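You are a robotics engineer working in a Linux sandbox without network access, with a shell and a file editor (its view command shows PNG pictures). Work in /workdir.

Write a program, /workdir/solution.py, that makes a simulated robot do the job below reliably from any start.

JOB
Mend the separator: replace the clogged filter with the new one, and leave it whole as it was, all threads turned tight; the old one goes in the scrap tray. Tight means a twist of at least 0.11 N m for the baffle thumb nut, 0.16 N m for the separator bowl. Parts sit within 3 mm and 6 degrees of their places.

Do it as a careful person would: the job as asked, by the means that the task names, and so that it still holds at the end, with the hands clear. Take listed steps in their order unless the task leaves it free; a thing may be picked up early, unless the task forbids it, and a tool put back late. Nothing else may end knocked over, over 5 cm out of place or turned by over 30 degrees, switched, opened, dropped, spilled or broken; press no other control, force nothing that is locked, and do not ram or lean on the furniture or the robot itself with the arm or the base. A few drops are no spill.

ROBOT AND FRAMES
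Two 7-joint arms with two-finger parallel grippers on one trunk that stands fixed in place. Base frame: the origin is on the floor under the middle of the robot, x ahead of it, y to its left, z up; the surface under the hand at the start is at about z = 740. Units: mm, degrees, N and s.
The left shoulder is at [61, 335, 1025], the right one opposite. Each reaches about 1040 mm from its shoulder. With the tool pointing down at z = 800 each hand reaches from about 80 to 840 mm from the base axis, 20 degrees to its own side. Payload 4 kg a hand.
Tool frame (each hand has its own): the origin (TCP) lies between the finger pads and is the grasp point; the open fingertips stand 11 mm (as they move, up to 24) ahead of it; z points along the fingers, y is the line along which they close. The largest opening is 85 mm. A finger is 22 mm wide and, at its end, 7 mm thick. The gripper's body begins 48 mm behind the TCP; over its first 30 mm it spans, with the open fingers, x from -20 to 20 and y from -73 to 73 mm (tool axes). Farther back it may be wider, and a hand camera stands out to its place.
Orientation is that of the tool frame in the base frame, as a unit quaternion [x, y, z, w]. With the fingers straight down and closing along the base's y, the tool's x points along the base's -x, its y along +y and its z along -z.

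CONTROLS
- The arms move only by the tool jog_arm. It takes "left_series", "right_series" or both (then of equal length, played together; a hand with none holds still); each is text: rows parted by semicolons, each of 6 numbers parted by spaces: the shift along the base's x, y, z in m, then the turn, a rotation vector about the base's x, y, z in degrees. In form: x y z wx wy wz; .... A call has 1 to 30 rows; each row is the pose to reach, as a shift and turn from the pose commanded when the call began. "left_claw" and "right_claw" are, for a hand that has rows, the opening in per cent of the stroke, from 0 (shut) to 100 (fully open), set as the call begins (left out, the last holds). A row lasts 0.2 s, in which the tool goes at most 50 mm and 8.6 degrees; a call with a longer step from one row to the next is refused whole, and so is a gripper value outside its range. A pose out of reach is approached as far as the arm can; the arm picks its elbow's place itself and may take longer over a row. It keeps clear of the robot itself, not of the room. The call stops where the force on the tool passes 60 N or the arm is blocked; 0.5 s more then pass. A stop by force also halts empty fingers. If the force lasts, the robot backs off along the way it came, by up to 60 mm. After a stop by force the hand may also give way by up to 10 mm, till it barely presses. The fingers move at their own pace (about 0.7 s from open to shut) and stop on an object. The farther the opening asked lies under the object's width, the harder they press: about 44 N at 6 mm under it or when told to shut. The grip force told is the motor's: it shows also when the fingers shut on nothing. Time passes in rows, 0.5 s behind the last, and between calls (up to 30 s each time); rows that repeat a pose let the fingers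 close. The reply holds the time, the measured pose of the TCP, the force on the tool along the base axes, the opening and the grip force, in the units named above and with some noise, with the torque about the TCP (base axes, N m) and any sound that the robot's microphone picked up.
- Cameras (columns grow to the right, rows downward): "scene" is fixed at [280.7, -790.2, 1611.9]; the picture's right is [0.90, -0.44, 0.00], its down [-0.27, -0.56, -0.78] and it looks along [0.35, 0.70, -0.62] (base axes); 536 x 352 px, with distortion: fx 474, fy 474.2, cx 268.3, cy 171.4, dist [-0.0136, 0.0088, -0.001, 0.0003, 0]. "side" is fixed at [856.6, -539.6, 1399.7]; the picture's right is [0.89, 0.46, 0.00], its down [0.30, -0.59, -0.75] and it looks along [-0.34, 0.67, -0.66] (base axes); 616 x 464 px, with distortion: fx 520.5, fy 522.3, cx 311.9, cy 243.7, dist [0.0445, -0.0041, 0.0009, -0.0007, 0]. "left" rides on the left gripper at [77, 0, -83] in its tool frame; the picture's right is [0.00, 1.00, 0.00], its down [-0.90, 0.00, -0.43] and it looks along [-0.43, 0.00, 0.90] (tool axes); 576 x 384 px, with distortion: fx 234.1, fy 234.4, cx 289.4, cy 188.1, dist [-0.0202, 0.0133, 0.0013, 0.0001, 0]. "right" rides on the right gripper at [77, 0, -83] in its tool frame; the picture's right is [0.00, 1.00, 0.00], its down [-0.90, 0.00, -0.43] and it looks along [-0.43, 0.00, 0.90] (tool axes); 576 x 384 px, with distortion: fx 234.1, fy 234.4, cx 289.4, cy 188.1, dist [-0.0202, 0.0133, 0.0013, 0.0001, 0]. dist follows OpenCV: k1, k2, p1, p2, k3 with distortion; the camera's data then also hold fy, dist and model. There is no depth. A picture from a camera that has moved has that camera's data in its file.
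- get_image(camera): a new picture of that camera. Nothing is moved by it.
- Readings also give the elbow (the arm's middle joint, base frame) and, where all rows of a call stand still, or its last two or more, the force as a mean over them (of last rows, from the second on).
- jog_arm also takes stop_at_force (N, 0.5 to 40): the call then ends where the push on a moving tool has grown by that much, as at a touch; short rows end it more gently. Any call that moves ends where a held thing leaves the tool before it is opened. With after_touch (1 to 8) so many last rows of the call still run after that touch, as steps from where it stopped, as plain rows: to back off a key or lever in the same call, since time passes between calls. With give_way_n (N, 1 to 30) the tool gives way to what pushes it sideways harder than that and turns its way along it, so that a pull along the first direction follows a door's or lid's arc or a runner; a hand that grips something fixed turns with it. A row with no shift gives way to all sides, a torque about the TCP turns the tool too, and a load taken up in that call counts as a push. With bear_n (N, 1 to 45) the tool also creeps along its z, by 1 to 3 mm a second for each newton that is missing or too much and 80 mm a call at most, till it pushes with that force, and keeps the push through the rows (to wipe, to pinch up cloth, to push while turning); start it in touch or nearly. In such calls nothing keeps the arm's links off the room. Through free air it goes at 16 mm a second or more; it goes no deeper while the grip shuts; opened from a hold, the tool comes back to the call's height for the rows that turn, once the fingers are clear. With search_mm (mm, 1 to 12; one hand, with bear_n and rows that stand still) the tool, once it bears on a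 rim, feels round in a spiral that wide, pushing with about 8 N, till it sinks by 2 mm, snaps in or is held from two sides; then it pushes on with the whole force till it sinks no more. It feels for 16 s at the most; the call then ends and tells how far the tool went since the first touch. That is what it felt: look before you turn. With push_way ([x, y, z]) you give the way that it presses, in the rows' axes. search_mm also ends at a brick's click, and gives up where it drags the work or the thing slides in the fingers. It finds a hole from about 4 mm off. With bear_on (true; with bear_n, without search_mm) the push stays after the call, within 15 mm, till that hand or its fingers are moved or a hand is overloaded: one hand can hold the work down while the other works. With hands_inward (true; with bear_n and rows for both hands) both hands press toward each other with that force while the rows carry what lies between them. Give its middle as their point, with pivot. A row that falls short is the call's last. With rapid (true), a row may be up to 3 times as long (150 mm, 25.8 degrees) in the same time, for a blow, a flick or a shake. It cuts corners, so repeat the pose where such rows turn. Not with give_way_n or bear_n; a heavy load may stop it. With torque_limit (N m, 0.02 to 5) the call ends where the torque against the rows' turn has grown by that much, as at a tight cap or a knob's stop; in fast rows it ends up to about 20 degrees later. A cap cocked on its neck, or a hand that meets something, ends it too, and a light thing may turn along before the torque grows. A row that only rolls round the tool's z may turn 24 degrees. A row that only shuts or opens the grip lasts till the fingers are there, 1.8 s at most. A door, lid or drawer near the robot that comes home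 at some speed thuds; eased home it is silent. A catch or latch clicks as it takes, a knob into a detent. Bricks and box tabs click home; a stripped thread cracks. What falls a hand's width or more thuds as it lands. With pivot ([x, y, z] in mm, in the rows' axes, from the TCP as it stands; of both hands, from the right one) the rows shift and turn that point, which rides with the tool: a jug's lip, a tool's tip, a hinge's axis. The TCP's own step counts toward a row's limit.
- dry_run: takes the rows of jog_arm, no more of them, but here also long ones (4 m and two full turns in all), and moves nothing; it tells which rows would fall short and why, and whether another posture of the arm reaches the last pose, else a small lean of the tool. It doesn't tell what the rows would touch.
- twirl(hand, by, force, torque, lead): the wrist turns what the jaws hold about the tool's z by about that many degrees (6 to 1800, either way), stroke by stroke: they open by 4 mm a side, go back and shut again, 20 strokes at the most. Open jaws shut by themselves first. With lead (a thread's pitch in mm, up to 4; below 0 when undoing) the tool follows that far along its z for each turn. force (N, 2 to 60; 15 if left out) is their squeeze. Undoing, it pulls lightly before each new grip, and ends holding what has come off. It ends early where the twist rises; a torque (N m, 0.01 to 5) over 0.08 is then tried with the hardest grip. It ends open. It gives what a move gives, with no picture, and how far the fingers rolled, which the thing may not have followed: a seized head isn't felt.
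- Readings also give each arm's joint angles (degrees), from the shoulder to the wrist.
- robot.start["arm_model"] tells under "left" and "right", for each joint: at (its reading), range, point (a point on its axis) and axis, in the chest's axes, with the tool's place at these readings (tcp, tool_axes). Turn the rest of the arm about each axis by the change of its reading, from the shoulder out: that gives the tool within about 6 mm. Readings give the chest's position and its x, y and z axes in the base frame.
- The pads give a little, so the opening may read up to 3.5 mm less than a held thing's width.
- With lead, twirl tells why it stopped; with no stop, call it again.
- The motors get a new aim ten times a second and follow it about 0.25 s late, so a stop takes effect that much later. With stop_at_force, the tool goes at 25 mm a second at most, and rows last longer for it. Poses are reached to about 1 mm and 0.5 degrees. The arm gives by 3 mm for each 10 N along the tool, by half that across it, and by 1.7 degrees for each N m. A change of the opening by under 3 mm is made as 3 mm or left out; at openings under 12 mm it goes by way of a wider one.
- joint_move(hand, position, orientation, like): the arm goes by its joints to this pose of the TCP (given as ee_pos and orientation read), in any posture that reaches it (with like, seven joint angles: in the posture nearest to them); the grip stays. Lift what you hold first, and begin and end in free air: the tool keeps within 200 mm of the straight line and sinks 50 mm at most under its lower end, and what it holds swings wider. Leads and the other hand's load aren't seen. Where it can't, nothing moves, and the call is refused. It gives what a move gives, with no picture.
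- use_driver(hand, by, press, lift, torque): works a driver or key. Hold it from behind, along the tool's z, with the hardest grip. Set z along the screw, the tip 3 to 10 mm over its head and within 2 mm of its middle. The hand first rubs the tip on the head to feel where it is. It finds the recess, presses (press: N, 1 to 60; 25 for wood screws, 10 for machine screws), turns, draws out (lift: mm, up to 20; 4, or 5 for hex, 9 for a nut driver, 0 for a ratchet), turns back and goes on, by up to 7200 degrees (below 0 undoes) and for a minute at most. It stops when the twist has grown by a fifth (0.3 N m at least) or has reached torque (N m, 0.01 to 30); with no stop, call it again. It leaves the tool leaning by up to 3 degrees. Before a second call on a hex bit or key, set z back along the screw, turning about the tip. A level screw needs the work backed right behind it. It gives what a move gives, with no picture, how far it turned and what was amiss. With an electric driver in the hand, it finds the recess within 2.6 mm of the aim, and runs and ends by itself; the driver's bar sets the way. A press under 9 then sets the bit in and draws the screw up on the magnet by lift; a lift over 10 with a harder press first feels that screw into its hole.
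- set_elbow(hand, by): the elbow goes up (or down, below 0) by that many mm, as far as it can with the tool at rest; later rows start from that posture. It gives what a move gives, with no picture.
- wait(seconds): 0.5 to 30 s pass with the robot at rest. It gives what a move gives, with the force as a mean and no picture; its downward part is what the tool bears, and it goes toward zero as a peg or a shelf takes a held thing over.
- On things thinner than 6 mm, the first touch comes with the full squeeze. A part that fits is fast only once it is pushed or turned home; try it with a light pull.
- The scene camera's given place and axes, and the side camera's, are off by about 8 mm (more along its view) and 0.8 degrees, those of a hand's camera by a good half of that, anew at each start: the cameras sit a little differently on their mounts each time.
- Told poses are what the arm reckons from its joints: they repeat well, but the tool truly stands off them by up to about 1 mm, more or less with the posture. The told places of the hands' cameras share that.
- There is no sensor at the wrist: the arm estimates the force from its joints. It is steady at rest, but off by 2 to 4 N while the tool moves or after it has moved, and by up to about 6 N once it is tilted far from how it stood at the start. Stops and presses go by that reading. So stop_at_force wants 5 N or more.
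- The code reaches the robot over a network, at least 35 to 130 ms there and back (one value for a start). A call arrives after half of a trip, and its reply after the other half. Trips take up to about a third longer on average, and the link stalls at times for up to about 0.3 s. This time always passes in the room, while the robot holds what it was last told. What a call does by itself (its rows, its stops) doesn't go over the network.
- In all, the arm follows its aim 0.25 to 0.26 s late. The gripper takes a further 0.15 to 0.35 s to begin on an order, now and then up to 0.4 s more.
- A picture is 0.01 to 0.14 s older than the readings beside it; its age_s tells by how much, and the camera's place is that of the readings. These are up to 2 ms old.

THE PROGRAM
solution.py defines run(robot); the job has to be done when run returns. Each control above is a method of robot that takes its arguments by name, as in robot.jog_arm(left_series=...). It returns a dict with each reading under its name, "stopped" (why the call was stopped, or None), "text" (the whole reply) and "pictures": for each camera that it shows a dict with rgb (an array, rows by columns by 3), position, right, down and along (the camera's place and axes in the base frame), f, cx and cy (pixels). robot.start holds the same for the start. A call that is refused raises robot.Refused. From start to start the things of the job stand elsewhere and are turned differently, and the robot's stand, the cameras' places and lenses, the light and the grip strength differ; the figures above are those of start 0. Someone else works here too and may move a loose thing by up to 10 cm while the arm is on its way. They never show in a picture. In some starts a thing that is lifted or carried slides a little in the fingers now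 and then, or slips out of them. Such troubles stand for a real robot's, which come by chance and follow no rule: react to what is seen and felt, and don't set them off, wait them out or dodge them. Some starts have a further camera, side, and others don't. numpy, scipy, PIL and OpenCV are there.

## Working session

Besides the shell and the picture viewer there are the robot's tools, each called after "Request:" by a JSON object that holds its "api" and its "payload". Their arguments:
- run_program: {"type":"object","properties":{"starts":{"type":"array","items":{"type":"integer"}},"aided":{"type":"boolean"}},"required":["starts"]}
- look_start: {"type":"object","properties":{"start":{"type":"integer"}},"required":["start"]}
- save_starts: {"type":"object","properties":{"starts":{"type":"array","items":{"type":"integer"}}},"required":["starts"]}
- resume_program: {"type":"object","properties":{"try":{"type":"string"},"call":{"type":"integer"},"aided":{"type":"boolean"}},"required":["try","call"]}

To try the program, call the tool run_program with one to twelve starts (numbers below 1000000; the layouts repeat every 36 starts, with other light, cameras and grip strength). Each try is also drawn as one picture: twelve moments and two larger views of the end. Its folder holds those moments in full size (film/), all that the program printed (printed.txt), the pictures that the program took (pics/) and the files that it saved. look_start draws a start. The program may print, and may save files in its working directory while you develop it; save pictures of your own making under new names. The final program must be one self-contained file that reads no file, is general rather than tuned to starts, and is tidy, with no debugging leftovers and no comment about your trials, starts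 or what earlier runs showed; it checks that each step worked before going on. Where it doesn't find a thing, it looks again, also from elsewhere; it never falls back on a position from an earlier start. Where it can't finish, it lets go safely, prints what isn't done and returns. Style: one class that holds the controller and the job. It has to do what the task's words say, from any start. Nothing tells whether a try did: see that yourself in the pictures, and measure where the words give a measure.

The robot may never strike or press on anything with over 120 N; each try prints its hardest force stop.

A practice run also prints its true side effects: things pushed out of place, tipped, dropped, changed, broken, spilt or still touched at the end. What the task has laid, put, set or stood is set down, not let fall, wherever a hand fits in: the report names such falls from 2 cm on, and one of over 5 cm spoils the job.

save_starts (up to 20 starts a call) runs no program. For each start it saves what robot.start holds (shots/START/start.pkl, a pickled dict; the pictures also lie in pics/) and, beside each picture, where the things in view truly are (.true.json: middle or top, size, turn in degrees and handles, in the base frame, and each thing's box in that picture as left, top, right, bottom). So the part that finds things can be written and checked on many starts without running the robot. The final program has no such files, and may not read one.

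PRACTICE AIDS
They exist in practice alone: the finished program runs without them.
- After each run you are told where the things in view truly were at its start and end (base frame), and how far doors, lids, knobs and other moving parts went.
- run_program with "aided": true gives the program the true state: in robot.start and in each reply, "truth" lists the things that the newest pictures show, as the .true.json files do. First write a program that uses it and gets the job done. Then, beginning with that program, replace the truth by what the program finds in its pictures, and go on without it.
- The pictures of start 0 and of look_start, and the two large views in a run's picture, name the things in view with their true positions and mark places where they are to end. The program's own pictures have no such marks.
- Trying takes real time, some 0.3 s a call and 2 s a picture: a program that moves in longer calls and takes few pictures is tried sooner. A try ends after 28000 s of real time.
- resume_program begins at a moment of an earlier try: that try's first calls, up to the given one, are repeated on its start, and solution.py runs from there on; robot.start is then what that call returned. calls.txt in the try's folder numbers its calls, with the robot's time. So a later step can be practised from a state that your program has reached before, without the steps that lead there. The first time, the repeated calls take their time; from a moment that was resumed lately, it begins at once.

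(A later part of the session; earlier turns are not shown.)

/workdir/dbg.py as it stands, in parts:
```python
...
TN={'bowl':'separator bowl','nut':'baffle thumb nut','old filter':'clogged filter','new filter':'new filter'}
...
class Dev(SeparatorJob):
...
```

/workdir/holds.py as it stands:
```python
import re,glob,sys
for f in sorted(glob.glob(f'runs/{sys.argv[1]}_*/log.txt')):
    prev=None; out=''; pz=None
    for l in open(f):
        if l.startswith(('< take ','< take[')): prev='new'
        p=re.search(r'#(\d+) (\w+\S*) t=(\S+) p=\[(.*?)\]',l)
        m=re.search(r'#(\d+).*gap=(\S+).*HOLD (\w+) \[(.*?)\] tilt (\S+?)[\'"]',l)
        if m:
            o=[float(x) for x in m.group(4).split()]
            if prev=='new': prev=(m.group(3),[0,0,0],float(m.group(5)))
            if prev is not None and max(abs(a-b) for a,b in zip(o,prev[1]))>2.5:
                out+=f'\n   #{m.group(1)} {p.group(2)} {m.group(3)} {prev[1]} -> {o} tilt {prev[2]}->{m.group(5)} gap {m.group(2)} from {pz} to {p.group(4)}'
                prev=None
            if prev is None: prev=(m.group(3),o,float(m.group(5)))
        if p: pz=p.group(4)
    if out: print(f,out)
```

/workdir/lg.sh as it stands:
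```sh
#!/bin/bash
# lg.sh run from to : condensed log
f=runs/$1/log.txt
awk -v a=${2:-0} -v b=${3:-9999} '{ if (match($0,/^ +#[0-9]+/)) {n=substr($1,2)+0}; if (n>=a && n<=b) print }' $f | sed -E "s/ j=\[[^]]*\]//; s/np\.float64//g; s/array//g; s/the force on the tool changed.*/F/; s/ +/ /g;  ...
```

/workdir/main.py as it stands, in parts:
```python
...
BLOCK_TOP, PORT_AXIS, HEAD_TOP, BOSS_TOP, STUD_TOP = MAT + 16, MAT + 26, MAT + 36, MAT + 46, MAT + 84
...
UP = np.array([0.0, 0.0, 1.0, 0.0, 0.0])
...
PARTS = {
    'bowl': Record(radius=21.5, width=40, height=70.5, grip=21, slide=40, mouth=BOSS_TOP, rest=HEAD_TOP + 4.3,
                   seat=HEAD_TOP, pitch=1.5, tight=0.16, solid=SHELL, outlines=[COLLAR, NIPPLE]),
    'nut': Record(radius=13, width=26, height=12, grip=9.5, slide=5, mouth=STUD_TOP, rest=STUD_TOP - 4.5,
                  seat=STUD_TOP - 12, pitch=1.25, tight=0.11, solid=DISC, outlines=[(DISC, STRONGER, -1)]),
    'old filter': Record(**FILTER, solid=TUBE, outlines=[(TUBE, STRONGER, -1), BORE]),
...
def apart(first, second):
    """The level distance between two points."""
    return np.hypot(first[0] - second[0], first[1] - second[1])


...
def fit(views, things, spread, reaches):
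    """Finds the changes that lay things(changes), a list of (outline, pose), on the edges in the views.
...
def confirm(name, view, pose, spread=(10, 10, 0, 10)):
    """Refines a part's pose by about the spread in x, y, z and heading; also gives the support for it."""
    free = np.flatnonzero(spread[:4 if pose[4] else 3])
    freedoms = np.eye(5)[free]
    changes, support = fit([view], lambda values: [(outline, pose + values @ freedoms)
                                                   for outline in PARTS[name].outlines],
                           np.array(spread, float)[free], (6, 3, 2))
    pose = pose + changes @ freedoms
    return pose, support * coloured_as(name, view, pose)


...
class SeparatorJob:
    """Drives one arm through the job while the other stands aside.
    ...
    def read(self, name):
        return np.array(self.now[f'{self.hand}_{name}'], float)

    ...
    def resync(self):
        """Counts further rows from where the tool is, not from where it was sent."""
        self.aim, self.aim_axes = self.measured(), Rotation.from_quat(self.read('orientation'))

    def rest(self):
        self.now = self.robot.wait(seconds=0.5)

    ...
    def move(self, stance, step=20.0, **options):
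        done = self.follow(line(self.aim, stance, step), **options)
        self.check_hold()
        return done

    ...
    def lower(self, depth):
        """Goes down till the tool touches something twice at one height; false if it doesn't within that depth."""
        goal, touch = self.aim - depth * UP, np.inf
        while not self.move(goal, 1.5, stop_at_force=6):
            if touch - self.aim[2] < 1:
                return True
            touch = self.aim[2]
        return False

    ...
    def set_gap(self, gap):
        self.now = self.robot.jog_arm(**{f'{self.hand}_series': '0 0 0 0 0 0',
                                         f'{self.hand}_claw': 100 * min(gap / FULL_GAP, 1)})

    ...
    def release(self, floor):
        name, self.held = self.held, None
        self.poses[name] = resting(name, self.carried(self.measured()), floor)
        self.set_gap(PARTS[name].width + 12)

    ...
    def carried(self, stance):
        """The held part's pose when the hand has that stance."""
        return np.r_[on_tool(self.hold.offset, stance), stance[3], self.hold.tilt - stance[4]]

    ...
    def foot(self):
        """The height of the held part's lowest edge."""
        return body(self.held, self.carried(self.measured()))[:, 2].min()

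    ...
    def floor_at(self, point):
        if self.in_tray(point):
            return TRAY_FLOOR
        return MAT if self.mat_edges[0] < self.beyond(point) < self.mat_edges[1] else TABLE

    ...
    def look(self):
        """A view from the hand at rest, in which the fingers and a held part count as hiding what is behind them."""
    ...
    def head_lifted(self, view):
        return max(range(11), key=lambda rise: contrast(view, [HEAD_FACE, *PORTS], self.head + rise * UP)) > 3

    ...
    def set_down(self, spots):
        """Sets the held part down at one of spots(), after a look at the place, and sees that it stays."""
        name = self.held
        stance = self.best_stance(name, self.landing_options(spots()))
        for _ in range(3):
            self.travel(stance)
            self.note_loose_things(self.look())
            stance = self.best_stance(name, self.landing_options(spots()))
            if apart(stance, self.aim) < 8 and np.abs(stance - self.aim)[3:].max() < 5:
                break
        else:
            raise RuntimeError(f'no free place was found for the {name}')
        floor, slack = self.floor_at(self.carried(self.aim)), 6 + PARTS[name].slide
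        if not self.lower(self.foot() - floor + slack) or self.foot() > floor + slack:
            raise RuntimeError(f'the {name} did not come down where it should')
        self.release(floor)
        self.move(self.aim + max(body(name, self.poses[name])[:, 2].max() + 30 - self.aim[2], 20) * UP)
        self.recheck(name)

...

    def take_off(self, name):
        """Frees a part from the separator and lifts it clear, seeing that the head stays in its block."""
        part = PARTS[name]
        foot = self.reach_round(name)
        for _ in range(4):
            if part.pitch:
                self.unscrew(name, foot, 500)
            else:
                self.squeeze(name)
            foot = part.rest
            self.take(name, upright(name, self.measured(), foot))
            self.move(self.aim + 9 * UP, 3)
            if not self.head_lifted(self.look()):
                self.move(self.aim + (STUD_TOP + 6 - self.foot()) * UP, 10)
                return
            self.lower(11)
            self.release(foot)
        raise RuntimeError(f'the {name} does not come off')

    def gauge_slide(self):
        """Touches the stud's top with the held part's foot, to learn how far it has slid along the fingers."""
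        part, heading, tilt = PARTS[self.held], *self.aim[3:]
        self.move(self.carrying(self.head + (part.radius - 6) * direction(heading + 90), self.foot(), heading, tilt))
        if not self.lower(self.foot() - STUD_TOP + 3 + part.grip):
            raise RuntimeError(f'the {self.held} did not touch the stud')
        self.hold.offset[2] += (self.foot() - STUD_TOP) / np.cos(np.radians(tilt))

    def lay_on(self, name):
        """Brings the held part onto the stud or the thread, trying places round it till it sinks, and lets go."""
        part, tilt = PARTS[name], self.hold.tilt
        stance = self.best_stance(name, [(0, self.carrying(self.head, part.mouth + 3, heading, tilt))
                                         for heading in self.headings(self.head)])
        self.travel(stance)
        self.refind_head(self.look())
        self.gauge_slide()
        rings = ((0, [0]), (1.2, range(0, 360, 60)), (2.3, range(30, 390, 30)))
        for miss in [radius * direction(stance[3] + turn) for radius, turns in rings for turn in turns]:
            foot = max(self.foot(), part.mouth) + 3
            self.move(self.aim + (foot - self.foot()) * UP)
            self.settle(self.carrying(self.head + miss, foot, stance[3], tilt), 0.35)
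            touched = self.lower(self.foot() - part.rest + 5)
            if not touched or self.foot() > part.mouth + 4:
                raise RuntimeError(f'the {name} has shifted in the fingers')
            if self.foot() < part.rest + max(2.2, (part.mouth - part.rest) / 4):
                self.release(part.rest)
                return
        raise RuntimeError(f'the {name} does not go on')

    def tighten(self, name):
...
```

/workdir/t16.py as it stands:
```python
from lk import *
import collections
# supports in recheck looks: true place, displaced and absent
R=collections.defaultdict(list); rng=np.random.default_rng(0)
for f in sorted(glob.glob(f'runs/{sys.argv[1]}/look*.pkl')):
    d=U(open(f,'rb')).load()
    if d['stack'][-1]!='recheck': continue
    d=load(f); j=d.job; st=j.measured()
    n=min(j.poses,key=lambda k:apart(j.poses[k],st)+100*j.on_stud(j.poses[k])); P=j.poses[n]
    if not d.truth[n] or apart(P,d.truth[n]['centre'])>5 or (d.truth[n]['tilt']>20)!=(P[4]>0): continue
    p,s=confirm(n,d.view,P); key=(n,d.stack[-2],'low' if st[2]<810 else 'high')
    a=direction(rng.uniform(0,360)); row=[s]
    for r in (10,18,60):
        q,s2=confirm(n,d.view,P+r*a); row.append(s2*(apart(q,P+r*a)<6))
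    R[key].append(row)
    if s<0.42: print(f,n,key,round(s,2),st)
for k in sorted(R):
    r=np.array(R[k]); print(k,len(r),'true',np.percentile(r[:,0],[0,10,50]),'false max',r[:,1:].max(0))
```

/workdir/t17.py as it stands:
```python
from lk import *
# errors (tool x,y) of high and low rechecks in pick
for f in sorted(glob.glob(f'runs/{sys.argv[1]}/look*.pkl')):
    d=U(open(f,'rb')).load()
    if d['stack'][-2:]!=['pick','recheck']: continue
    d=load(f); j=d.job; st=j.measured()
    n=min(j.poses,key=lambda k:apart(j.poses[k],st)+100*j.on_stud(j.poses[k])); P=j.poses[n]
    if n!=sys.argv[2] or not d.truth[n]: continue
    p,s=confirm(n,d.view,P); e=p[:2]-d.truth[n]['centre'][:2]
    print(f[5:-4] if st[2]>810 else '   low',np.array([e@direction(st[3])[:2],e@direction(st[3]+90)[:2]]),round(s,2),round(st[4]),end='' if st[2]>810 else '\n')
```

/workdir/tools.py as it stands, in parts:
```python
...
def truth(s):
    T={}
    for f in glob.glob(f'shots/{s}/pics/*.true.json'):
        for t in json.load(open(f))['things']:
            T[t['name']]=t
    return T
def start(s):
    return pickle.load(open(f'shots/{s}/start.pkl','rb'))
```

View /workdir/pics/fit.png

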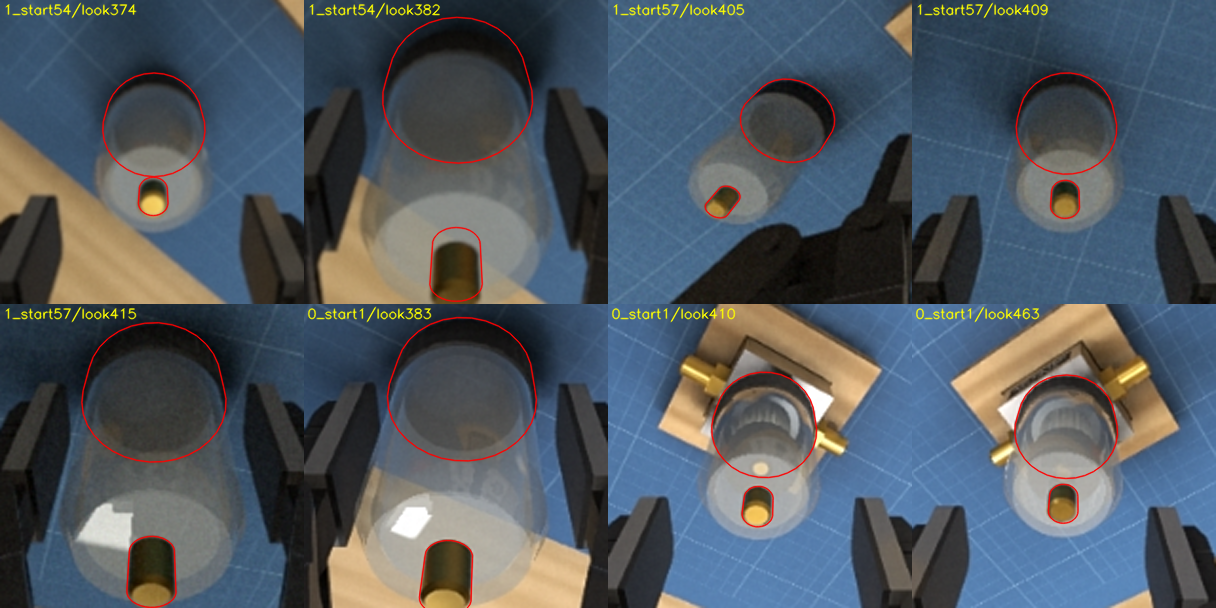

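```bash
cd /workdir && python3 - <<'E'
s=open('main.py').read()
def rep(a,b,n=1):
    global s
    assert s.count(a)==n,(a,s.count(a))
    s=s.replace(a,b)
rep('''    changes, support = fit([view], lambda values: [(outline, pose + values @ freedoms)
                                                   for outline in PARTS[name].outlines],
                           np.array(spread, float)[free], (6, 3, 2))
    pose = pose + changes @ freedoms
''','''    fits = [fit([view], lambda values: [(outline, pose + values @ freedoms) for outline in PARTS[name].outlines],
                np.array(spread, float)[free], reaches) for reaches in ((6, 3, 2), (2, 2))]
    changes, support = max(fits, key=lambda result: result[1])
    pose = pose + changes @ freedoms
''')
rep('''        goal, touch = self.aim - depth * UP, np.inf
''','''        goal, touch = self.aim - (depth + 10) * UP, np.inf
''')
rep('''        """Goes down till the tool touches something twice at one height; false if it doesn't within that depth."""''',
'''        """Goes down till the tool touches something twice at one height; false if it doesn't, well past that depth."""''')
rep('''    def take_off(self, name):
        """Frees a part from the separator and lifts it clear, seeing that the head stays in its block."""
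''','''    def lift_off(self):
        """Lifts the held part off the separator; if the head comes along, it is put back and let go instead."""
        part = PARTS[self.held]
        self.move(self.aim + 9 * UP, 3)
        if self.head_lifted(self.look()):
            self.lower(9)
            self.release(part.rest)
            return False
        self.move(self.aim + max(STUD_TOP + 6 - self.foot(), 0) * UP, 10)
        return True

    def take_off(self, name):
''')
rep('''            self.move(self.aim + 9 * UP, 3)
            if not self.head_lifted(self.look()):
                self.move(self.aim + (STUD_TOP + 6 - self.foot()) * UP, 10)
                return
            self.lower(11)
            self.release(foot)
''','''            if self.lift_off():
                return
''')
rep("self.lower(self.foot() - STUD_TOP + 3 + part.grip)","self.lower(self.foot() - STUD_TOP + part.grip - 8)")
rep('''            touched = self.lower(self.foot() - part.rest + 5)
            if not touched or self.foot() > part.mouth + 4:
                raise RuntimeError(f'the {name} has shifted in the fingers')
            if self.foot() < part.rest + max(2.2, (part.mouth - part.rest) / 4):
                self.release(part.rest)
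                return
        raise RuntimeError(f'the {name} does not go on')
''','''            if not self.lower(self.foot() - part.rest + 3) or self.foot() > part.mouth + 4:
                break
            if self.foot() < part.rest + max(2.2, (part.mouth - part.rest) / 4):
                self.release(part.rest)
                return
        if self.lift_off():
            raise RuntimeError(f'the {name} does not go on')
''')
rep("if not self.lower(self.foot() - floor + slack) or self.foot() > floor + slack:","if not self.lower(self.foot() - floor + PARTS[name].grip - 8) or self.foot() > floor + 6 + PARTS[name].slide:")
rep("floor, slack = self.floor_at(self.carried(self.aim)), 6 + PARTS[name].slide","floor = self.floor_at(self.carried(self.aim))")
open('main.py','w').write(s)
E
python3 t17.py '02[01]_*' bowl | tail -8; python3 t16.py '02[01]_*'
```

```text
021_start19/look350 [1.02 0.41] 0.59 0   low [1.   0.59] 0.66 0
021_start35/look384 [ 0.09 -0.81] 0.53 0   low [ 0.19 -0.8 ] 0.56 0
021_start51/look401 [ 1.89 -0.97] 0.64 0   low [ 1.88 -1.08] 0.64 0
021_start52/look387 [-0.53  0.89] 0.58 0   low [-0.54  0.8 ] 0.65 0
021_start54/look374 [0.79 1.03] 0.45 0   low [0.49 1.05] 0.43 0
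021_start54/look433 [-10.35  -1.33] 0.24 0021_start54/look500 [-34.08   0.02] 0.18 55021_start56/look362 [-0.32  0.01] 0.5 0   low [-0.51  0.45] 0.57 0
021_start57/look409 [ 0.39 -1.51] 0.62 0   low [ 0.67 -1.69] 0.52 0
021_start57/look539 [-14.49  -4.91] 0.2 0021_start6/look354 [-1.41  0.56] 0.63 0   low [-1.77  0.57] 0.65 0
runs/020_start19/look630.pkl bowl ('bowl', 'set_down', 'high') 0.21 [ 619.3  -127.3   848.4    29.16   51.99]
runs/021_start54/look415.pkl bowl ('bowl', 'set_down', 'high') 0.24 [ 628.4  -171.6   848.2    29.66   -0.06]
runs/021_start57/look441.pkl bowl ('bowl', 'set_down', 'high') 0.24 [ 632.9  -222.1   848.4    14.93    0.03]
('bowl', 'pick', 'high') 22 true [0.45 0.5  0.57] false max [0.23 0.14 0.09]
('bowl', 'pick', 'low') 22 true [0.43 0.52 0.57] false max [0.24 0.15 0.14]
('bowl', 'set_down', 'high') 23 true [0.21 0.29 0.54] false max [0.27 0.2  0.11]
('new filter', 'pick', 'high') 16 true [0.84 0.85 0.87] false max [0.31 0.19 0.  ]
('new filter', 'pick', 'low') 16 true [0.78 0.81 0.87] false max [0.23 0.15 0.  ]
('new filter', 'set_down', 'low') 2 true [0.84 0.86 0.9 ] false max [0.13 0.   0.  ]
('nut', 'pick', 'high') 14 true [0.79 0.8  0.87] false max [0.2 0.  0. ]
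('nut', 'pick', 'low') 14 true [0.55 0.68 0.76] false max [0.23 0.12 0.  ]
('nut', 'set_down', 'low') 13 true [0.65 0.69 0.86] false max [0.32 0.   0.  ]
('old filter', 'set_down', 'low') 12 true [0.67 0.68 0.83] false max [0.31 0.2  0.12]
```

```bash
cd /workdir && cat main.py dbg.py > solution.py && awk 'length>120' main.py
```

```text
(no output)
```

Request:
{"api": "run_program", "payload": {"starts": [54,57,59,60,61,62,63,64], "aided": true}}

```text
start 54: the program ran to its end; ended at 805 s after 440 calls; force stops 0; side effects: none; picture: runs/022_start54/film.png
truly, at the start (base frame, mm): new filter middle [612.0, -106.0, 761.0], turned 68.0 degrees; baffle thumb nut middle [665.0, -50.0, 826.0], turned -90.0 degrees; separator bowl middle [665.0, -50.0, 820.0], turned -90.0 degrees; clogged filter middle [665.0, -50.0, 807.0], turned -90.0 degrees; trap scrap top [665.0, 180.0, 752.0], turned -90.0 degrees; scrap tray middle [665.0, 180.0, 759.0], turned -90.0 degrees; separator head middle [665.0, -50.0, 790.0], turned -90.0 degrees; separator project board middle [655.0, -50.0, 752.0], turned -90.0 degrees
truly, at the end (base frame, mm): new filter middle [664.0, -50.0, 807.0], turned 70.0 degrees; baffle thumb nut middle [665.0, -50.0, 826.0], turned 99.0 degrees; separator bowl middle [665.0, -50.0, 820.0], turned 46.0 degrees; clogged filter middle [669.0, 183.0, 765.0], turned -91.0 degrees; trap scrap top [665.0, 181.0, 752.0], turned -90.0 degrees; separator head middle [665.0, -50.0, 790.0], turned -89.0 degrees; separator project board middle [655.0, -50.0, 752.0], turned -90.0 degrees; scrap tray middle [665.0, 181.0, 759.0], turned -90.0 degrees; separator leaflet middle [939.0, -85.0, 873.0], turned -88.0 degrees
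The filter is replaced; the nut and the bowl are tight.
cpu 10

start 57: the program ran to its end; ended at 774 s after 451 calls; force stops 0; side effects: none; picture: runs/022_start57/film.png
truly, at the start (base frame, mm): new filter middle [744.0, -185.0, 761.0], turned 137.0 degrees; baffle thumb nut middle [665.0, -100.0, 826.0], turned -90.0 degrees; separator bowl middle [665.0, -100.0, 820.0], turned -90.0 degrees; clogged filter middle [665.0, -100.0, 807.0], turned -90.0 degrees; trap scrap top [665.0, 130.0, 752.0], turned -90.0 degrees; separator head middle [665.0, -100.0, 790.0], turned -90.0 degrees; separator project board middle [655.0, -100.0, 752.0], turned -90.0 degrees; scrap tray middle [665.0, 130.0, 759.0], turned -90.0 degrees
truly, at the end (base frame, mm): new filter middle [665.0, -99.0, 807.0], turned 151.0 degrees; baffle thumb nut middle [665.0, -100.0, 826.0], turned -157.0 degrees; separator bowl middle [665.0, -100.0, 820.0], turned -175.0 degrees; clogged filter middle [669.0, 130.0, 765.0], turned -90.0 degrees; trap scrap top [665.0, 130.0, 752.0], turned -90.0 degrees; separator head middle [665.0, -100.0, 790.0], turned -89.0 degrees; separator project board middle [655.0, -100.0, 752.0], turned -90.0 degrees; scrap tray middle [665.0, 130.0, 759.0], turned -90.0 degrees; separator leaflet middle [933.0, -95.0, 873.0], turned -93.0 degrees
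The filter is replaced; the nut and the bowl are tight.
cpu 10

start 59: the program ran to its end; ended at 751 s after 425 calls; force stops 0; side effects: none; picture: runs/022_start59/film.png
truly, at the start (base frame, mm): new filter middle [669.0, -138.0, 761.0], turned 134.0 degrees; baffle thumb nut middle [665.0, -50.0, 826.0], turned -90.0 degrees; separator bowl middle [665.0, -50.0, 820.0], turned -90.0 degrees; clogged filter middle [665.0, -50.0, 807.0], turned -90.0 degrees; trap scrap top [665.0, 180.0, 752.0], turned -90.0 degrees; separator head middle [665.0, -50.0, 790.0], turned -90.0 degrees; separator project board middle [655.0, -50.0, 752.0], turned -90.0 degrees; scrap tray middle [665.0, 180.0, 759.0], turned -90.0 degrees
truly, at the end (base frame, mm): new filter middle [664.0, -50.0, 807.0], turned 135.0 degrees; baffle thumb nut middle [664.0, -50.0, 826.0], turned -172.0 degrees; separator bowl middle [664.0, -50.0, 820.0], turned 64.0 degrees; clogged filter middle [666.0, 182.0, 765.0], turned -105.0 degrees; trap scrap top [665.0, 181.0, 752.0], turned -90.0 degrees; separator head middle [664.0, -50.0, 790.0], turned -89.0 degrees; separator project board middle [654.0, -50.0, 752.0], turned -90.0 degrees; scrap tray middle [665.0, 181.0, 759.0], turned -90.0 degrees; separator leaflet middle [943.0, -29.0, 873.0], turned -89.0 degrees
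The filter is replaced; the nut and the bowl are tight.
cpu 9

start 60: the program ran to its end; ended at 832 s after 476 calls; force stops 0; side effects: none; picture: runs/022_start60/film.png
truly, at the start (base frame, mm): new filter middle [675.0, -127.0, 761.0], turned 37.0 degrees; baffle thumb nut middle [615.0, 0.0, 826.0], turned -90.0 degrees; separator bowl middle [615.0, 0.0, 820.0], turned -90.0 degrees; clogged filter middle [615.0, 0.0, 807.0], turned -90.0 degrees; trap scrap top [615.0, 230.0, 752.0], turned -90.0 degrees; separator head middle [615.0, 0.0, 790.0], turned -90.0 degrees; separator project board middle [605.0, 0.0, 752.0], turned -90.0 degrees; scrap tray middle [615.0, 230.0, 759.0], turned -90.0 degrees
truly, at the end (base frame, mm): new filter middle [614.0, 0.0, 807.0], turned 54.0 degrees; baffle thumb nut middle [615.0, -1.0, 826.0], turned -144.0 degrees; separator bowl middle [615.0, -1.0, 820.0], turned 91.0 degrees; clogged filter middle [619.0, 231.0, 765.0], turned -105.0 degrees; trap scrap top [615.0, 230.0, 752.0], turned -90.0 degrees; separator head middle [615.0, -1.0, 790.0], turned -89.0 degrees; separator project board middle [605.0, 0.0, 752.0], turned -90.0 degrees; scrap tray middle [615.0, 230.0, 759.0], turned -90.0 degrees; separator leaflet middle [891.0, -4.0, 873.0], turned -89.0 degrees
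!! 381 the bowl is not where it was expected
The filter is replaced; the nut and the bowl are tight.
cpu 10

start 61: the program ran to its end; ended at 784 s after 459 calls; force stops 0; side effects: none; picture: runs/022_start61/film.png
truly, at the start (base frame, mm): new filter middle [677.0, -235.0, 761.0], turned 146.0 degrees; baffle thumb nut middle [665.0, -100.0, 826.0], turned -90.0 degrees; separator bowl middle [665.0, -100.0, 820.0], turned -90.0 degrees; clogged filter middle [665.0, -100.0, 807.0], turned -90.0 degrees; trap scrap top [665.0, 130.0, 752.0], turned -90.0 degrees; separator head middle [665.0, -100.0, 790.0], turned -90.0 degrees; scrap tray middle [665.0, 130.0, 759.0], turned -90.0 degrees; separator project board middle [655.0, -100.0, 752.0], turned -90.0 degrees
truly, at the end (base frame, mm): new filter middle [665.0, -100.0, 807.0], turned 146.0 degrees; baffle thumb nut middle [665.0, -100.0, 826.0], turned -112.0 degrees; separator bowl middle [665.0, -100.0, 820.0], turned -166.0 degrees; clogged filter middle [666.0, 130.0, 765.0], turned -119.0 degrees; trap scrap top [665.0, 130.0, 752.0], turned -90.0 degrees; separator head middle [665.0, -100.0, 790.0], turned -89.0 degrees; separator project board middle [655.0, -100.0, 752.0], turned -90.0 degrees; scrap tray middle [665.0, 130.0, 759.0], turned -90.0 degrees; separator leaflet middle [932.0, -93.0, 873.0], turned -89.0 degrees
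The filter is replaced; the nut and the bowl are tight.
cpu 10

start 62: the program ran to its end; ended at 818 s after 466 calls; force stops 0; side effects: none; picture: runs/022_start62/film.png
truly, at the start (base frame, mm): new filter middle [573.0, -199.0, 761.0], turned 61.0 degrees; baffle thumb nut middle [615.0, -50.0, 826.0], turned -90.0 degrees; separator bowl middle [615.0, -50.0, 820.0], turned -90.0 degrees; clogged filter middle [615.0, -50.0, 807.0], turned -90.0 degrees; trap scrap top [615.0, 180.0, 752.0], turned -90.0 degrees; scrap tray middle [615.0, 180.0, 759.0], turned -90.0 degrees; separator head middle [615.0, -50.0, 790.0], turned -90.0 degrees; separator project board middle [605.0, -50.0, 752.0], turned -90.0 degrees
truly, at the end (base frame, mm): new filter middle [615.0, -50.0, 807.0], turned 62.0 degrees; baffle thumb nut middle [615.0, -50.0, 826.0], turned 171.0 degrees; separator bowl middle [615.0, -50.0, 820.0], turned 130.0 degrees; clogged filter middle [618.0, 183.0, 765.0], turned -90.0 degrees; trap scrap top [615.0, 180.0, 752.0], turned -90.0 degrees; separator head middle [615.0, -50.0, 790.0], turned -89.0 degrees; separator project board middle [605.0, -50.0, 752.0], turned -90.0 degrees; scrap tray middle [615.0, 180.0, 759.0], turned -90.0 degrees; separator leaflet middle [884.0, -108.0, 873.0], turned -88.0 degrees
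The filter is replaced; the nut and the bowl are tight.
cpu 9

start 63: the program ran to its end; ended at 799 s after 459 calls; force stops 0; side effects: none; picture: runs/022_start63/film.png
truly, at the start (base frame, mm): new filter middle [708.0, -299.0, 761.0], turned -143.0 degrees; baffle thumb nut middle [715.0, -150.0, 826.0], turned -90.0 degrees; separator bowl middle [715.0, -150.0, 820.0], turned -90.0 degrees; clogged filter middle [715.0, -150.0, 807.0], turned -90.0 degrees; trap scrap top [715.0, 80.0, 752.0], turned -90.0 degrees; separator head middle [715.0, -150.0, 790.0], turned -90.0 degrees; scrap tray middle [715.0, 80.0, 759.0], turned -90.0 degrees; separator project board middle [705.0, -150.0, 752.0], turned -90.0 degrees
truly, at the end (base frame, mm): new filter middle [716.0, -150.0, 807.0], turned -151.0 degrees; baffle thumb nut middle [715.0, -150.0, 826.0], turned -91.0 degrees; separator bowl middle [715.0, -150.0, 820.0], turned 108.0 degrees; clogged filter middle [720.0, 81.0, 765.0], turned -119.0 degrees; trap scrap top [716.0, 80.0, 752.0], turned -90.0 degrees; separator head middle [715.0, -150.0, 790.0], turned -89.0 degrees; separator project board middle [705.0, -150.0, 752.0], turned -90.0 degrees; scrap tray middle [716.0, 80.0, 759.0], turned -90.0 degrees; separator leaflet middle [975.0, -150.0, 873.0], turned -89.0 degrees
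!! 218 the new filter slipped out of the fingers
The filter is replaced; the nut and the bowl are tight.
cpu 12

start 64: the program ran to its end; ended at 764 s after 445 calls; force stops 0; side effects: none; picture: runs/022_start64/film.png
truly, at the start (base frame, mm): new filter middle [651.0, -220.0, 761.0], turned 175.0 degrees; baffle thumb nut middle [615.0, 0.0, 826.0], turned -90.0 degrees; separator bowl middle [615.0, 0.0, 820.0], turned -90.0 degrees; clogged filter middle [615.0, 0.0, 807.0], turned -90.0 degrees; trap scrap top [615.0, 230.0, 752.0], turned -90.0 degrees; separator head middle [615.0, 0.0, 790.0], turned -90.0 degrees; separator project board middle [605.0, 0.0, 752.0], turned -90.0 degrees; scrap tray middle [615.0, 230.0, 759.0], turned -90.0 degrees
truly, at the end (base frame, mm): new filter middle [614.0, 0.0, 807.0], turned -154.0 degrees; baffle thumb nut middle [614.0, 0.0, 826.0], turned -152.0 degrees; separator bowl middle [614.0, 0.0, 820.0], turned 56.0 degrees; clogged filter middle [619.0, 232.0, 765.0], turned -105.0 degrees; trap scrap top [615.0, 231.0, 752.0], turned -90.0 degrees; separator head middle [614.0, 0.0, 790.0], turned -89.0 degrees; separator project board middle [604.0, 0.0, 752.0], turned -90.0 degrees; scrap tray middle [615.0, 231.0, 759.0], turned -90.0 degrees; separator leaflet middle [877.0, -26.0, 873.0], turned -92.0 degrees
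The filter is replaced; the nut and the bowl are tight.
cpu 9
```

```bash
cd /workdir && cp main.py dev/main_v4.py; python3 holds.py 022 | cut -c1-200; W=200 ./lg.sh 022_start60 376 392 | grep -v '#'; grep -h -A3 'stroke' runs/022_start60/log.txt | grep '< stroke' | awk '{print $NF}' | cut -c1-3 | tr '\n' ' '; cat runs/022_start63/printed.txt | tail
```

```text
runs/022_start62/log.txt 
   #175 jog_arm[24] nut [0, 0, 0] -> [0.5, 0.7, -3.4] tilt 0.0->1 gap 25.2/28.5 from 614.2, -51.7, 871.4 to 638.1, -138.3, 798.6
runs/022_start63/log.txt 
   #216 jog_arm[13] new [0, 0, 0] -> [9.3, 27.4, 46.9] tilt 0.0->0 gap 12.5/0.0 from 708.6, -298.5, 809.9 to 711.3, -237.1, 825.8
   #382 jog_arm[4] bow [0, 0, 0] -> [-0.8, 0.2, 6.2] tilt 1.0->1 gap 38.4/41.2 from 606.5, -148.5, 784.7 to 606.4, -149.6, 844.7
   #390 jog_arm[1] bow [-0.8, 0.2, 6.2] -> [-0.4, 1.2, -0.8] tilt 1.0->1 gap 38.4/40.7 from 707.8, -135.9, 875.4 to 707.5, -135.9, 878.3
 LOOK 377 [614.2 -1.3 864.7 164.13 0.13] [('bowl', [583.0, -122.0, 783.0], 0), ('nut', [615.0, 0.0, 826.0], 0), ('old filter', [619.0, 231.0, 765.0], 0), ('new filter', [615.0, -1.0, 807.0], 0)]
< refind_head [] None [614.53 -1.46 784. 90.48 0. ]
< seen_on_stud ['nut'] 819.95 
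< inspect ['nut'] 819.95 
< tighten ['nut'] True 
< fit_part ['nut'] None 
> fit_part ['bowl'] call 377
> pick ['bowl'] call 377
< best_stance ['bowl'] [ 582.57 -122.2 783.64 30.02 0. ] 
 LOOK 381 [ 581.5 -122.4 847.8 30.27 0.06] [('bowl', [529.0, -50.0, 783.0], 0), ('nut', [615.0, 0.0, 826.0], 0), ('old filter', [619.0, 231.0, 765.0], 0), ('new filter', [615.0, -1.0, 807.0], 0)]
!! 381 RuntimeError('the bowl is not where it was expected')
> let_go [] call 381
< let_go [] None 
> locate ['bowl', 0] call 384
 LOOK 388 [ 499.4 -121.9 884.2 0.16 20.17] [('bowl', [529.0, -50.0, 783.0], 0), ('nut', [615.0, 0.0, 826.0], 0), ('old filter', [619.0, 231.0, 765.0], 0), ('new filter', [615.0, -1.0, 807.0], 0)]
< note_loose_things [] None ({'old filter': ([618.74, 230.16, 765. , 0. , 0. ]), 'new filter': ([614.73, -1.14, 807. , 0. , 0. ]), 'nut': ([614.53, -1.46, 825.95, 0. , 0. ]), 'bowl': ([529.14, -51.43,
< locate ['bowl', 0] None 
> fit_part ['bowl'] call 388
> pick ['bowl'] call 388
< best_stance ['bowl'] [529.14 -51.43 783.64 0.02 0. ] 
 LOOK 392 [529.2 -51.2 848.1 0.11 0.23] [('bowl', [529.0, -50.0, 783.0], 0), ('nut', [615.0, 0.0, 826.0], 0), ('old filter', [619.0, 231.0, 765.0], 0), ('new filter', [615.0, -1.0, 807.0], 0)]
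< recheck ['bowl'] [529.31 -50.92 783.25 0. 0. ] 
277 231 230 233 232 202 45. 250 231 232 233 235 233 234 234 235 234 234 68. 1.2 272 234 234 235 234 43. 266 234 261 182 269 16. 61. 120 8.3 5.9 7.3 265 229 230 259 108 1.8 7.6 8.2 !! 218 the new filter slipped out of the fingers
The filter is replaced; the nut and the bowl are tight.
cpu 12
```

View /workdir/runs/022_start63/film.png

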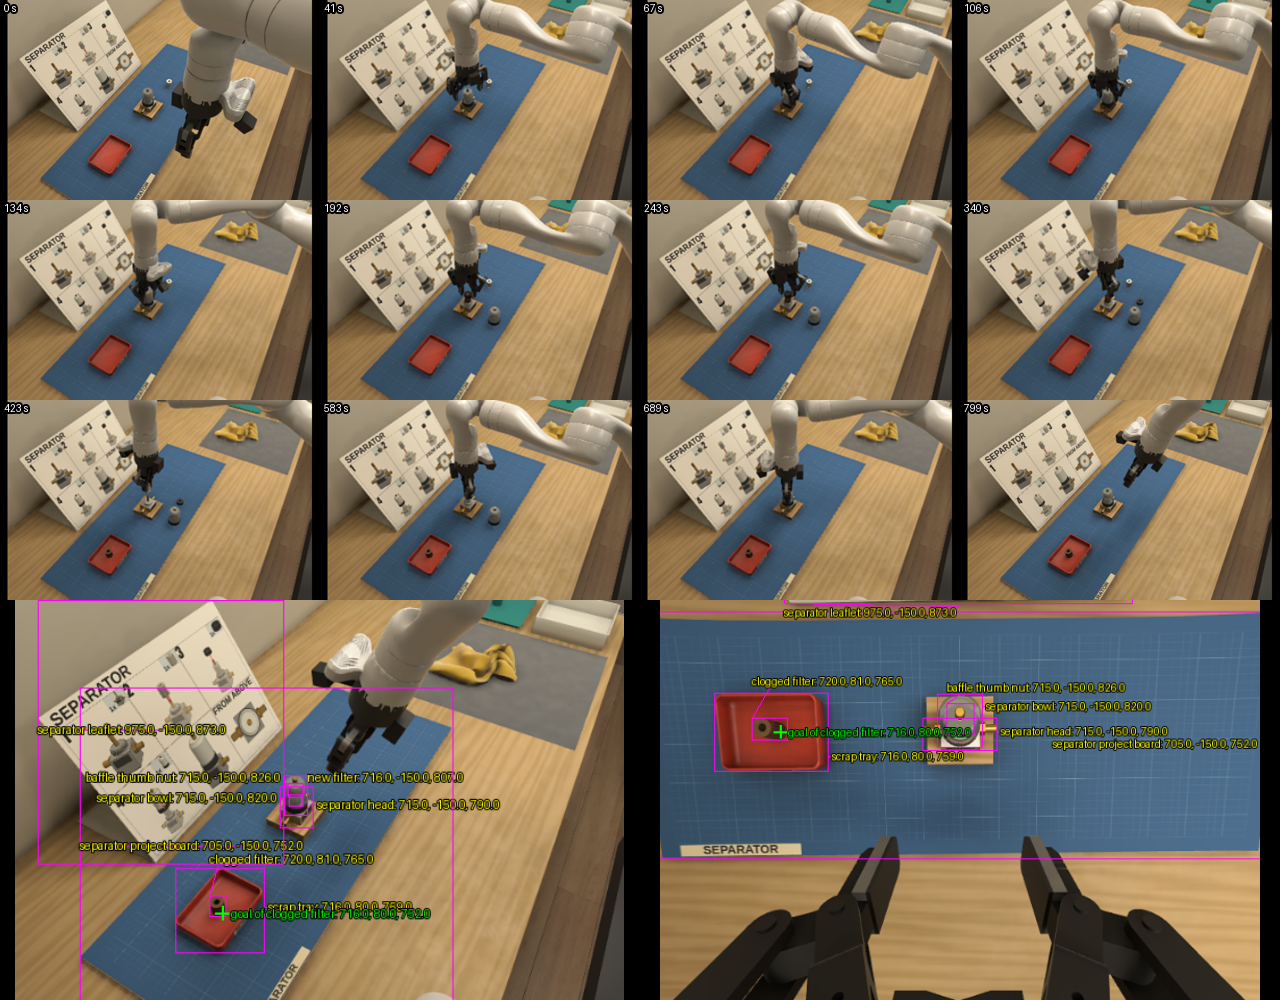

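```bash
cd /workdir && grep -il 'crack' runs/02*/log.txt; grep -ho "sound[^']*" runs/02*/log.txt | sort | uniq -c | head; cat > drop.py <<'E'


# ======== injected drops (development only) ========
_follow=SeparatorJob.follow
def follow(self,path,**o):
    if not hasattr(self,'rng_'):
        self.rng_=np.random.default_rng(int(abs(self.robot.start['left_ee_pos'][0]*1000+self.robot.start['right_ee_pos'][1]*10))+SEED); self.drops_=[]
    caller=traceback.extract_stack()[-2].name
    if self.held in DROP and caller=='travel' and len(path)>=4 and apart(path[-1],self.aim)>40:
        key=(self.held,[f.name for f in traceback.extract_stack() if f.name in('park','scrap','fit_part')][:1])
        if key not in self.drops_ and self.rng_.random()<DROP[self.held]:
            self.drops_.append(key); k=int(self.rng_.integers(1,len(path)-1))
            _follow(self,path[:k]); w=PARTS[self.held].width
            _follow(self,path[k:k+3],**{f'{self.hand}_claw':100*(w+14)/85})
            self.set_gap(w-10); self.rest(); self.resync()
            t=self.robot.truth.get(TN[self.held]); print('DROP',self.robot.n,self.held,np.round(self.aim[:3]-np.r_[self.head[:2],0]),'->',t and np.round(np.array(t['centre'])-np.r_[self.head[:2],0]),t and t['tilt'])
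            return False
    return _follow(self,path,**o)
Dev.follow=follow
E
(cat main.py dbg.py drop.py; echo "SEED=0; DROP={'new filter':1,'old filter':0.7,'nut':0.5,'bowl':0.4}") > solution.py
```

```text
(no output)
```

Request:
{"api": "run_program", "payload": {"starts": [3,4,5,7,8,10], "aided": true}}

```text
start 3: the program ran to its end; ended at 876 s after 522 calls; force stops 0; side effects: none; picture: runs/023_start3/film.png
truly, at the start (base frame, mm): new filter middle [748.0, -313.0, 761.0], turned 71.0 degrees; baffle thumb nut middle [715.0, -150.0, 826.0], turned -90.0 degrees; separator bowl middle [715.0, -150.0, 820.0], turned -90.0 degrees; clogged filter middle [715.0, -150.0, 807.0], turned -90.0 degrees; trap scrap top [715.0, 80.0, 752.0], turned -90.0 degrees; scrap tray middle [715.0, 80.0, 759.0], turned -90.0 degrees
truly, at the end (base frame, mm): new filter middle [715.0, -151.0, 807.0], turned 21.0 degrees; baffle thumb nut middle [715.0, -150.0, 826.0], turned -143.0 degrees; separator bowl middle [715.0, -150.0, 820.0], turned 98.0 degrees; clogged filter middle [718.0, 80.0, 765.0], turned -127.0 degrees; trap scrap top [715.0, 80.0, 752.0], turned -90.0 degrees; separator head middle [715.0, -150.0, 790.0], turned -89.0 degrees; separator project board middle [705.0, -150.0, 752.0], turned -90.0 degrees; scrap tray middle [715.0, 80.0, 759.0], turned -90.0 degrees; separator leaflet middle [982.0, -136.0, 873.0], turned -90.0 degrees
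DROP 82 bowl [-110.   -0.  844.] -> [-103.    2.  783.] 0
!! 84 the bowl slipped out of the fingers
DROP 191 old filter [ -2. 105. 838.] -> [  3.  84. 761.] 0
!! 193 the old filter slipped out of the fingers
DROP 244 new filter [ -0.  -0. 882.] -> [-77.  55. 759.] 90
!! 246 the new filter slipped out of the fingers
The filter is replaced; the nut and the bowl are tight.
cpu 14

start 4: the program ran to its end; ended at 716 s after 457 calls; force stops 0; side effects: none; picture: runs/023_start4/film.png
truly, at the start (base frame, mm): new filter middle [682.0, -142.0, 761.0], turned 15.0 degrees; baffle thumb nut middle [615.0, -100.0, 826.0], turned -90.0 degrees; separator bowl middle [615.0, -100.0, 820.0], turned -90.0 degrees; clogged filter middle [615.0, -100.0, 807.0], turned -90.0 degrees; trap scrap top [615.0, 130.0, 752.0], turned -90.0 degrees; scrap tray middle [615.0, 130.0, 759.0], turned -90.0 degrees; separator head middle [615.0, -100.0, 790.0], turned -90.0 degrees; separator project board middle [605.0, -100.0, 752.0], turned -90.0 degrees
truly, at the end (base frame, mm): new filter middle [776.0, -116.0, 753.0], turned -82.0 degrees; baffle thumb nut middle [504.0, -100.0, 754.0], turned 126.0 degrees; separator bowl middle [581.0, -220.0, 783.0], turned 110.0 degrees; clogged filter middle [616.0, 131.0, 765.0], turned -60.0 degrees; trap scrap top [615.0, 130.0, 752.0], turned -90.0 degrees; separator head middle [615.0, -99.0, 790.0], turned -90.0 degrees; separator project board middle [605.0, -100.0, 752.0], turned -90.0 degrees
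DROP 204 old filter [ -0. 123. 829.] -> [ 13. 105. 761.] 0
!! 206 the old filter slipped out of the fingers
DROP 255 new filter [ -0.  -1. 882.] -> [162. -17. 753.] 0
!! 257 the new filter slipped out of the fingers
!! 285 the new filter was not found
!! 313 the new filter was not found
!! 341 the new filter was not found
!! 369 the new filter was not found
!! 397 the new filter was not found
!! 425 the new filter was not found
!! 453 the new filter was not found
Stopped: the new filter was not found. Not done: fit the new filter, screw the nut on tight, screw the bowl on tight.
cpu 47

start 5: the program ran to its end; ended at 1131 s after 821 calls; force stops 0; side effects: none; picture: runs/023_start5/film.png
truly, at the start (base frame, mm): new filter middle [714.0, 50.0, 761.0], turned -76.0 degrees; baffle thumb nut middle [615.0, 50.0, 826.0], turned -90.0 degrees; separator bowl middle [615.0, 50.0, 820.0], turned -90.0 degrees; clogged filter middle [615.0, 50.0, 807.0], turned -90.0 degrees; trap scrap top [615.0, 280.0, 752.0], turned -90.0 degrees; scrap tray middle [615.0, 280.0, 759.0], turned -90.0 degrees; separator head middle [615.0, 50.0, 790.0], turned -90.0 degrees; separator project board middle [605.0, 50.0, 752.0], turned -90.0 degrees
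truly, at the end (base frame, mm): new filter middle [587.0, -56.0, 759.0], turned -120.0 degrees; baffle thumb nut middle [549.0, 117.0, 754.0], turned -46.0 degrees; separator bowl middle [506.0, 50.0, 783.0], turned 22.0 degrees; clogged filter middle [621.0, 281.0, 765.0], turned -82.0 degrees; trap scrap top [615.0, 280.0, 752.0], turned -90.0 degrees; separator head middle [615.0, 50.0, 790.0], turned -90.0 degrees; separator project board middle [605.0, 50.0, 752.0], turned -90.0 degrees; scrap tray middle [615.0, 280.0, 759.0], turned -90.0 degrees; separator leaflet middle [882.0, 48.0, 873.0], turned -90.0 degrees
DROP 173 nut [-80.  79. 798.] -> [-67.  66. 754.] 0
!! 175 the nut slipped out of the fingers
DROP 200 old filter [ -0. 103. 837.] -> [  8.  69. 761.] 0
!! 202 the old filter slipped out of the fingers
!! 219 the old filter is not where it was expected
DROP 277 new filter [ 13.  -0. 882.] -> [ 60.   1. 759.] 90
!! 279 the new filter slipped out of the fingers
!! 359 the new filter could not be stood up
!! 431 the new filter could not be stood up
!! 507 the new filter could not be stood up
!! 583 the new filter could not be stood up
!! 661 the new filter could not be stood up
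!! 735 the new filter could not be stood up
!! 817 the new filter could not be stood up
Stopped: the new filter could not be stood up. Not done: fit the new filter, screw the nut on tight, screw the bowl on tight.
cpu 39

start 7: the program ran to its end; ended at 567 s after 348 calls; force stops 0; side effects: none; picture: runs/023_start7/film.png
truly, at the start (base frame, mm): new filter middle [677.0, -14.0, 761.0], turned 134.0 degrees; baffle thumb nut middle [615.0, 0.0, 826.0], turned -90.0 degrees; separator bowl middle [615.0, 0.0, 820.0], turned -90.0 degrees; clogged filter middle [615.0, 0.0, 807.0], turned -90.0 degrees; trap scrap top [615.0, 230.0, 752.0], turned -90.0 degrees; separator head middle [615.0, 0.0, 790.0], turned -90.0 degrees; separator project board middle [605.0, 0.0, 752.0], turned -90.0 degrees; scrap tray middle [615.0, 230.0, 759.0], turned -90.0 degrees
truly, at the end (base frame, mm): new filter middle [654.0, -8.0, 777.0], turned 142.0 degrees; baffle thumb nut middle [504.0, 0.0, 754.0], turned -130.0 degrees; separator bowl middle [561.0, -163.0, 769.0], turned 168.0 degrees; clogged filter middle [619.0, 234.0, 765.0], turned -136.0 degrees; trap scrap top [615.0, 231.0, 752.0], turned -90.0 degrees; separator head middle [614.0, 0.0, 790.0], turned -90.0 degrees; separator project board middle [605.0, 0.0, 752.0], turned -90.0 degrees; scrap tray middle [615.0, 231.0, 759.0], turned -90.0 degrees; separator leaflet middle [891.0, 1.0, 873.0], turned -88.0 degrees
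DROP 79 bowl [-15. -53. 902.] -> [ -52. -163.  769.] 92
!! 81 the bowl slipped out of the fingers
DROP 192 old filter [ -1. 106. 837.] -> [  1.  76. 761.] 0
!! 194 the old filter slipped out of the fingers
DROP 245 new filter [ 20.  -4. 883.] -> [ 41.  -8. 777.] 0
!! 247 the new filter slipped out of the fingers
!! 262 there is no room to handle the new filter
!! 269 there is no room to handle the new filter
!! 284 there is no room to handle the new filter
!! 299 there is no room to handle the new filter
!! 314 there is no room to handle the new filter
!! 329 there is no room to handle the new filter
!! 344 there is no room to handle the new filter
Stopped: there is no room to handle the new filter. Not done: fit the new filter, screw the nut on tight, screw the bowl on tight.
cpu 19

start 8: the program ran to its end; ended at 559 s after 337 calls; force stops 0; side effects: none; picture: runs/023_start8/film.png
truly, at the start (base frame, mm): new filter middle [672.0, -27.0, 761.0], turned 80.0 degrees; baffle thumb nut middle [715.0, -100.0, 826.0], turned -90.0 degrees; separator bowl middle [715.0, -100.0, 820.0], turned -90.0 degrees; clogged filter middle [715.0, -100.0, 807.0], turned -90.0 degrees; trap scrap top [715.0, 130.0, 752.0], turned -90.0 degrees; separator head middle [715.0, -100.0, 790.0], turned -90.0 degrees; scrap tray middle [715.0, 130.0, 759.0], turned -90.0 degrees; separator project board middle [705.0, -100.0, 752.0], turned -90.0 degrees
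truly, at the end (base frame, mm): new filter middle [693.0, -63.0, 777.0], turned 73.0 degrees; baffle thumb nut middle [626.0, -188.0, 754.0], turned -106.0 degrees; separator bowl middle [605.0, -100.0, 783.0], turned 65.0 degrees; clogged filter middle [730.0, 132.0, 765.0], turned -132.0 degrees; trap scrap top [715.0, 130.0, 752.0], turned -90.0 degrees; separator head middle [715.0, -99.0, 790.0], turned -90.0 degrees; separator project board middle [705.0, -100.0, 752.0], turned -90.0 degrees; scrap tray middle [715.0, 130.0, 759.0], turned -90.0 degrees
DROP 193 old filter [ -5. 225. 812.] -> [ 16. 232. 765.] 0
!! 195 the old filter slipped out of the fingers
DROP 220 new filter [-12.  20. 882.] -> [-21.  37. 777.] 0
!! 222 the new filter slipped out of the fingers
!! 237 there is no room to handle the new filter
!! 252 there is no room to handle the new filter
!! 274 there is no room to handle the new filter
!! 285 there is no room to handle the new filter
!! 300 there is no room to handle the new filter
!! 322 there is no room to handle the new filter
!! 333 there is no room to handle the new filter
Stopped: there is no room to handle the new filter. Not done: fit the new filter, screw the nut on tight, screw the bowl on tight.
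cpu 28

start 10: the program ran to its end; ended at 1146 s after 767 calls; force stops 0; side effects: none; picture: runs/023_start10/film.png
truly, at the start (base frame, mm): new filter middle [699.0, -101.0, 761.0], turned -77.0 degrees; baffle thumb nut middle [615.0, 0.0, 826.0], turned -90.0 degrees; separator bowl middle [615.0, 0.0, 820.0], turned -90.0 degrees; clogged filter middle [615.0, 0.0, 807.0], turned -90.0 degrees; trap scrap top [615.0, 230.0, 752.0], turned -90.0 degrees; separator head middle [615.0, 0.0, 790.0], turned -90.0 degrees; separator project board middle [605.0, 0.0, 752.0], turned -90.0 degrees; scrap tray middle [615.0, 230.0, 759.0], turned -90.0 degrees
truly, at the end (base frame, mm): new filter middle [678.0, -108.0, 759.0], turned -75.0 degrees; baffle thumb nut middle [507.0, 1.0, 754.0], turned -133.0 degrees; separator bowl middle [587.0, -121.0, 783.0], turned 38.0 degrees; clogged filter middle [615.0, 226.0, 763.0], turned 120.0 degrees; trap scrap top [615.0, 230.0, 752.0], turned -90.0 degrees; separator head middle [616.0, 0.0, 790.0], turned -90.0 degrees; separator project board middle [605.0, 0.0, 752.0], turned -90.0 degrees; separator leaflet middle [888.0, 79.0, 873.0], turned -90.0 degrees; scrap tray middle [615.0, 230.0, 759.0], turned -90.0 degrees
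DROP 192 old filter [ -3. 159. 822.] -> [ 59. 115. 759.] 90
!! 194 the old filter slipped out of the fingers
!! 205 the old filter is not where it was expected
DROP 261 new filter [ 31. -38. 876.] -> [ 36. -72. 759.] 90
!! 263 the new filter slipped out of the fingers
!! 337 the new filter could not be stood up
!! 387 the new filter is not where it was expected
!! 465 the new filter could not be stood up
!! 539 the new filter could not be stood up
!! 617 the new filter could not be stood up
!! 691 the new filter could not be stood up
!! 763 the new filter could not be stood up
Stopped: the new filter could not be stood up. Not done: fit the new filter, screw the nut on tight, screw the bowl on tight.
cpu 52
```

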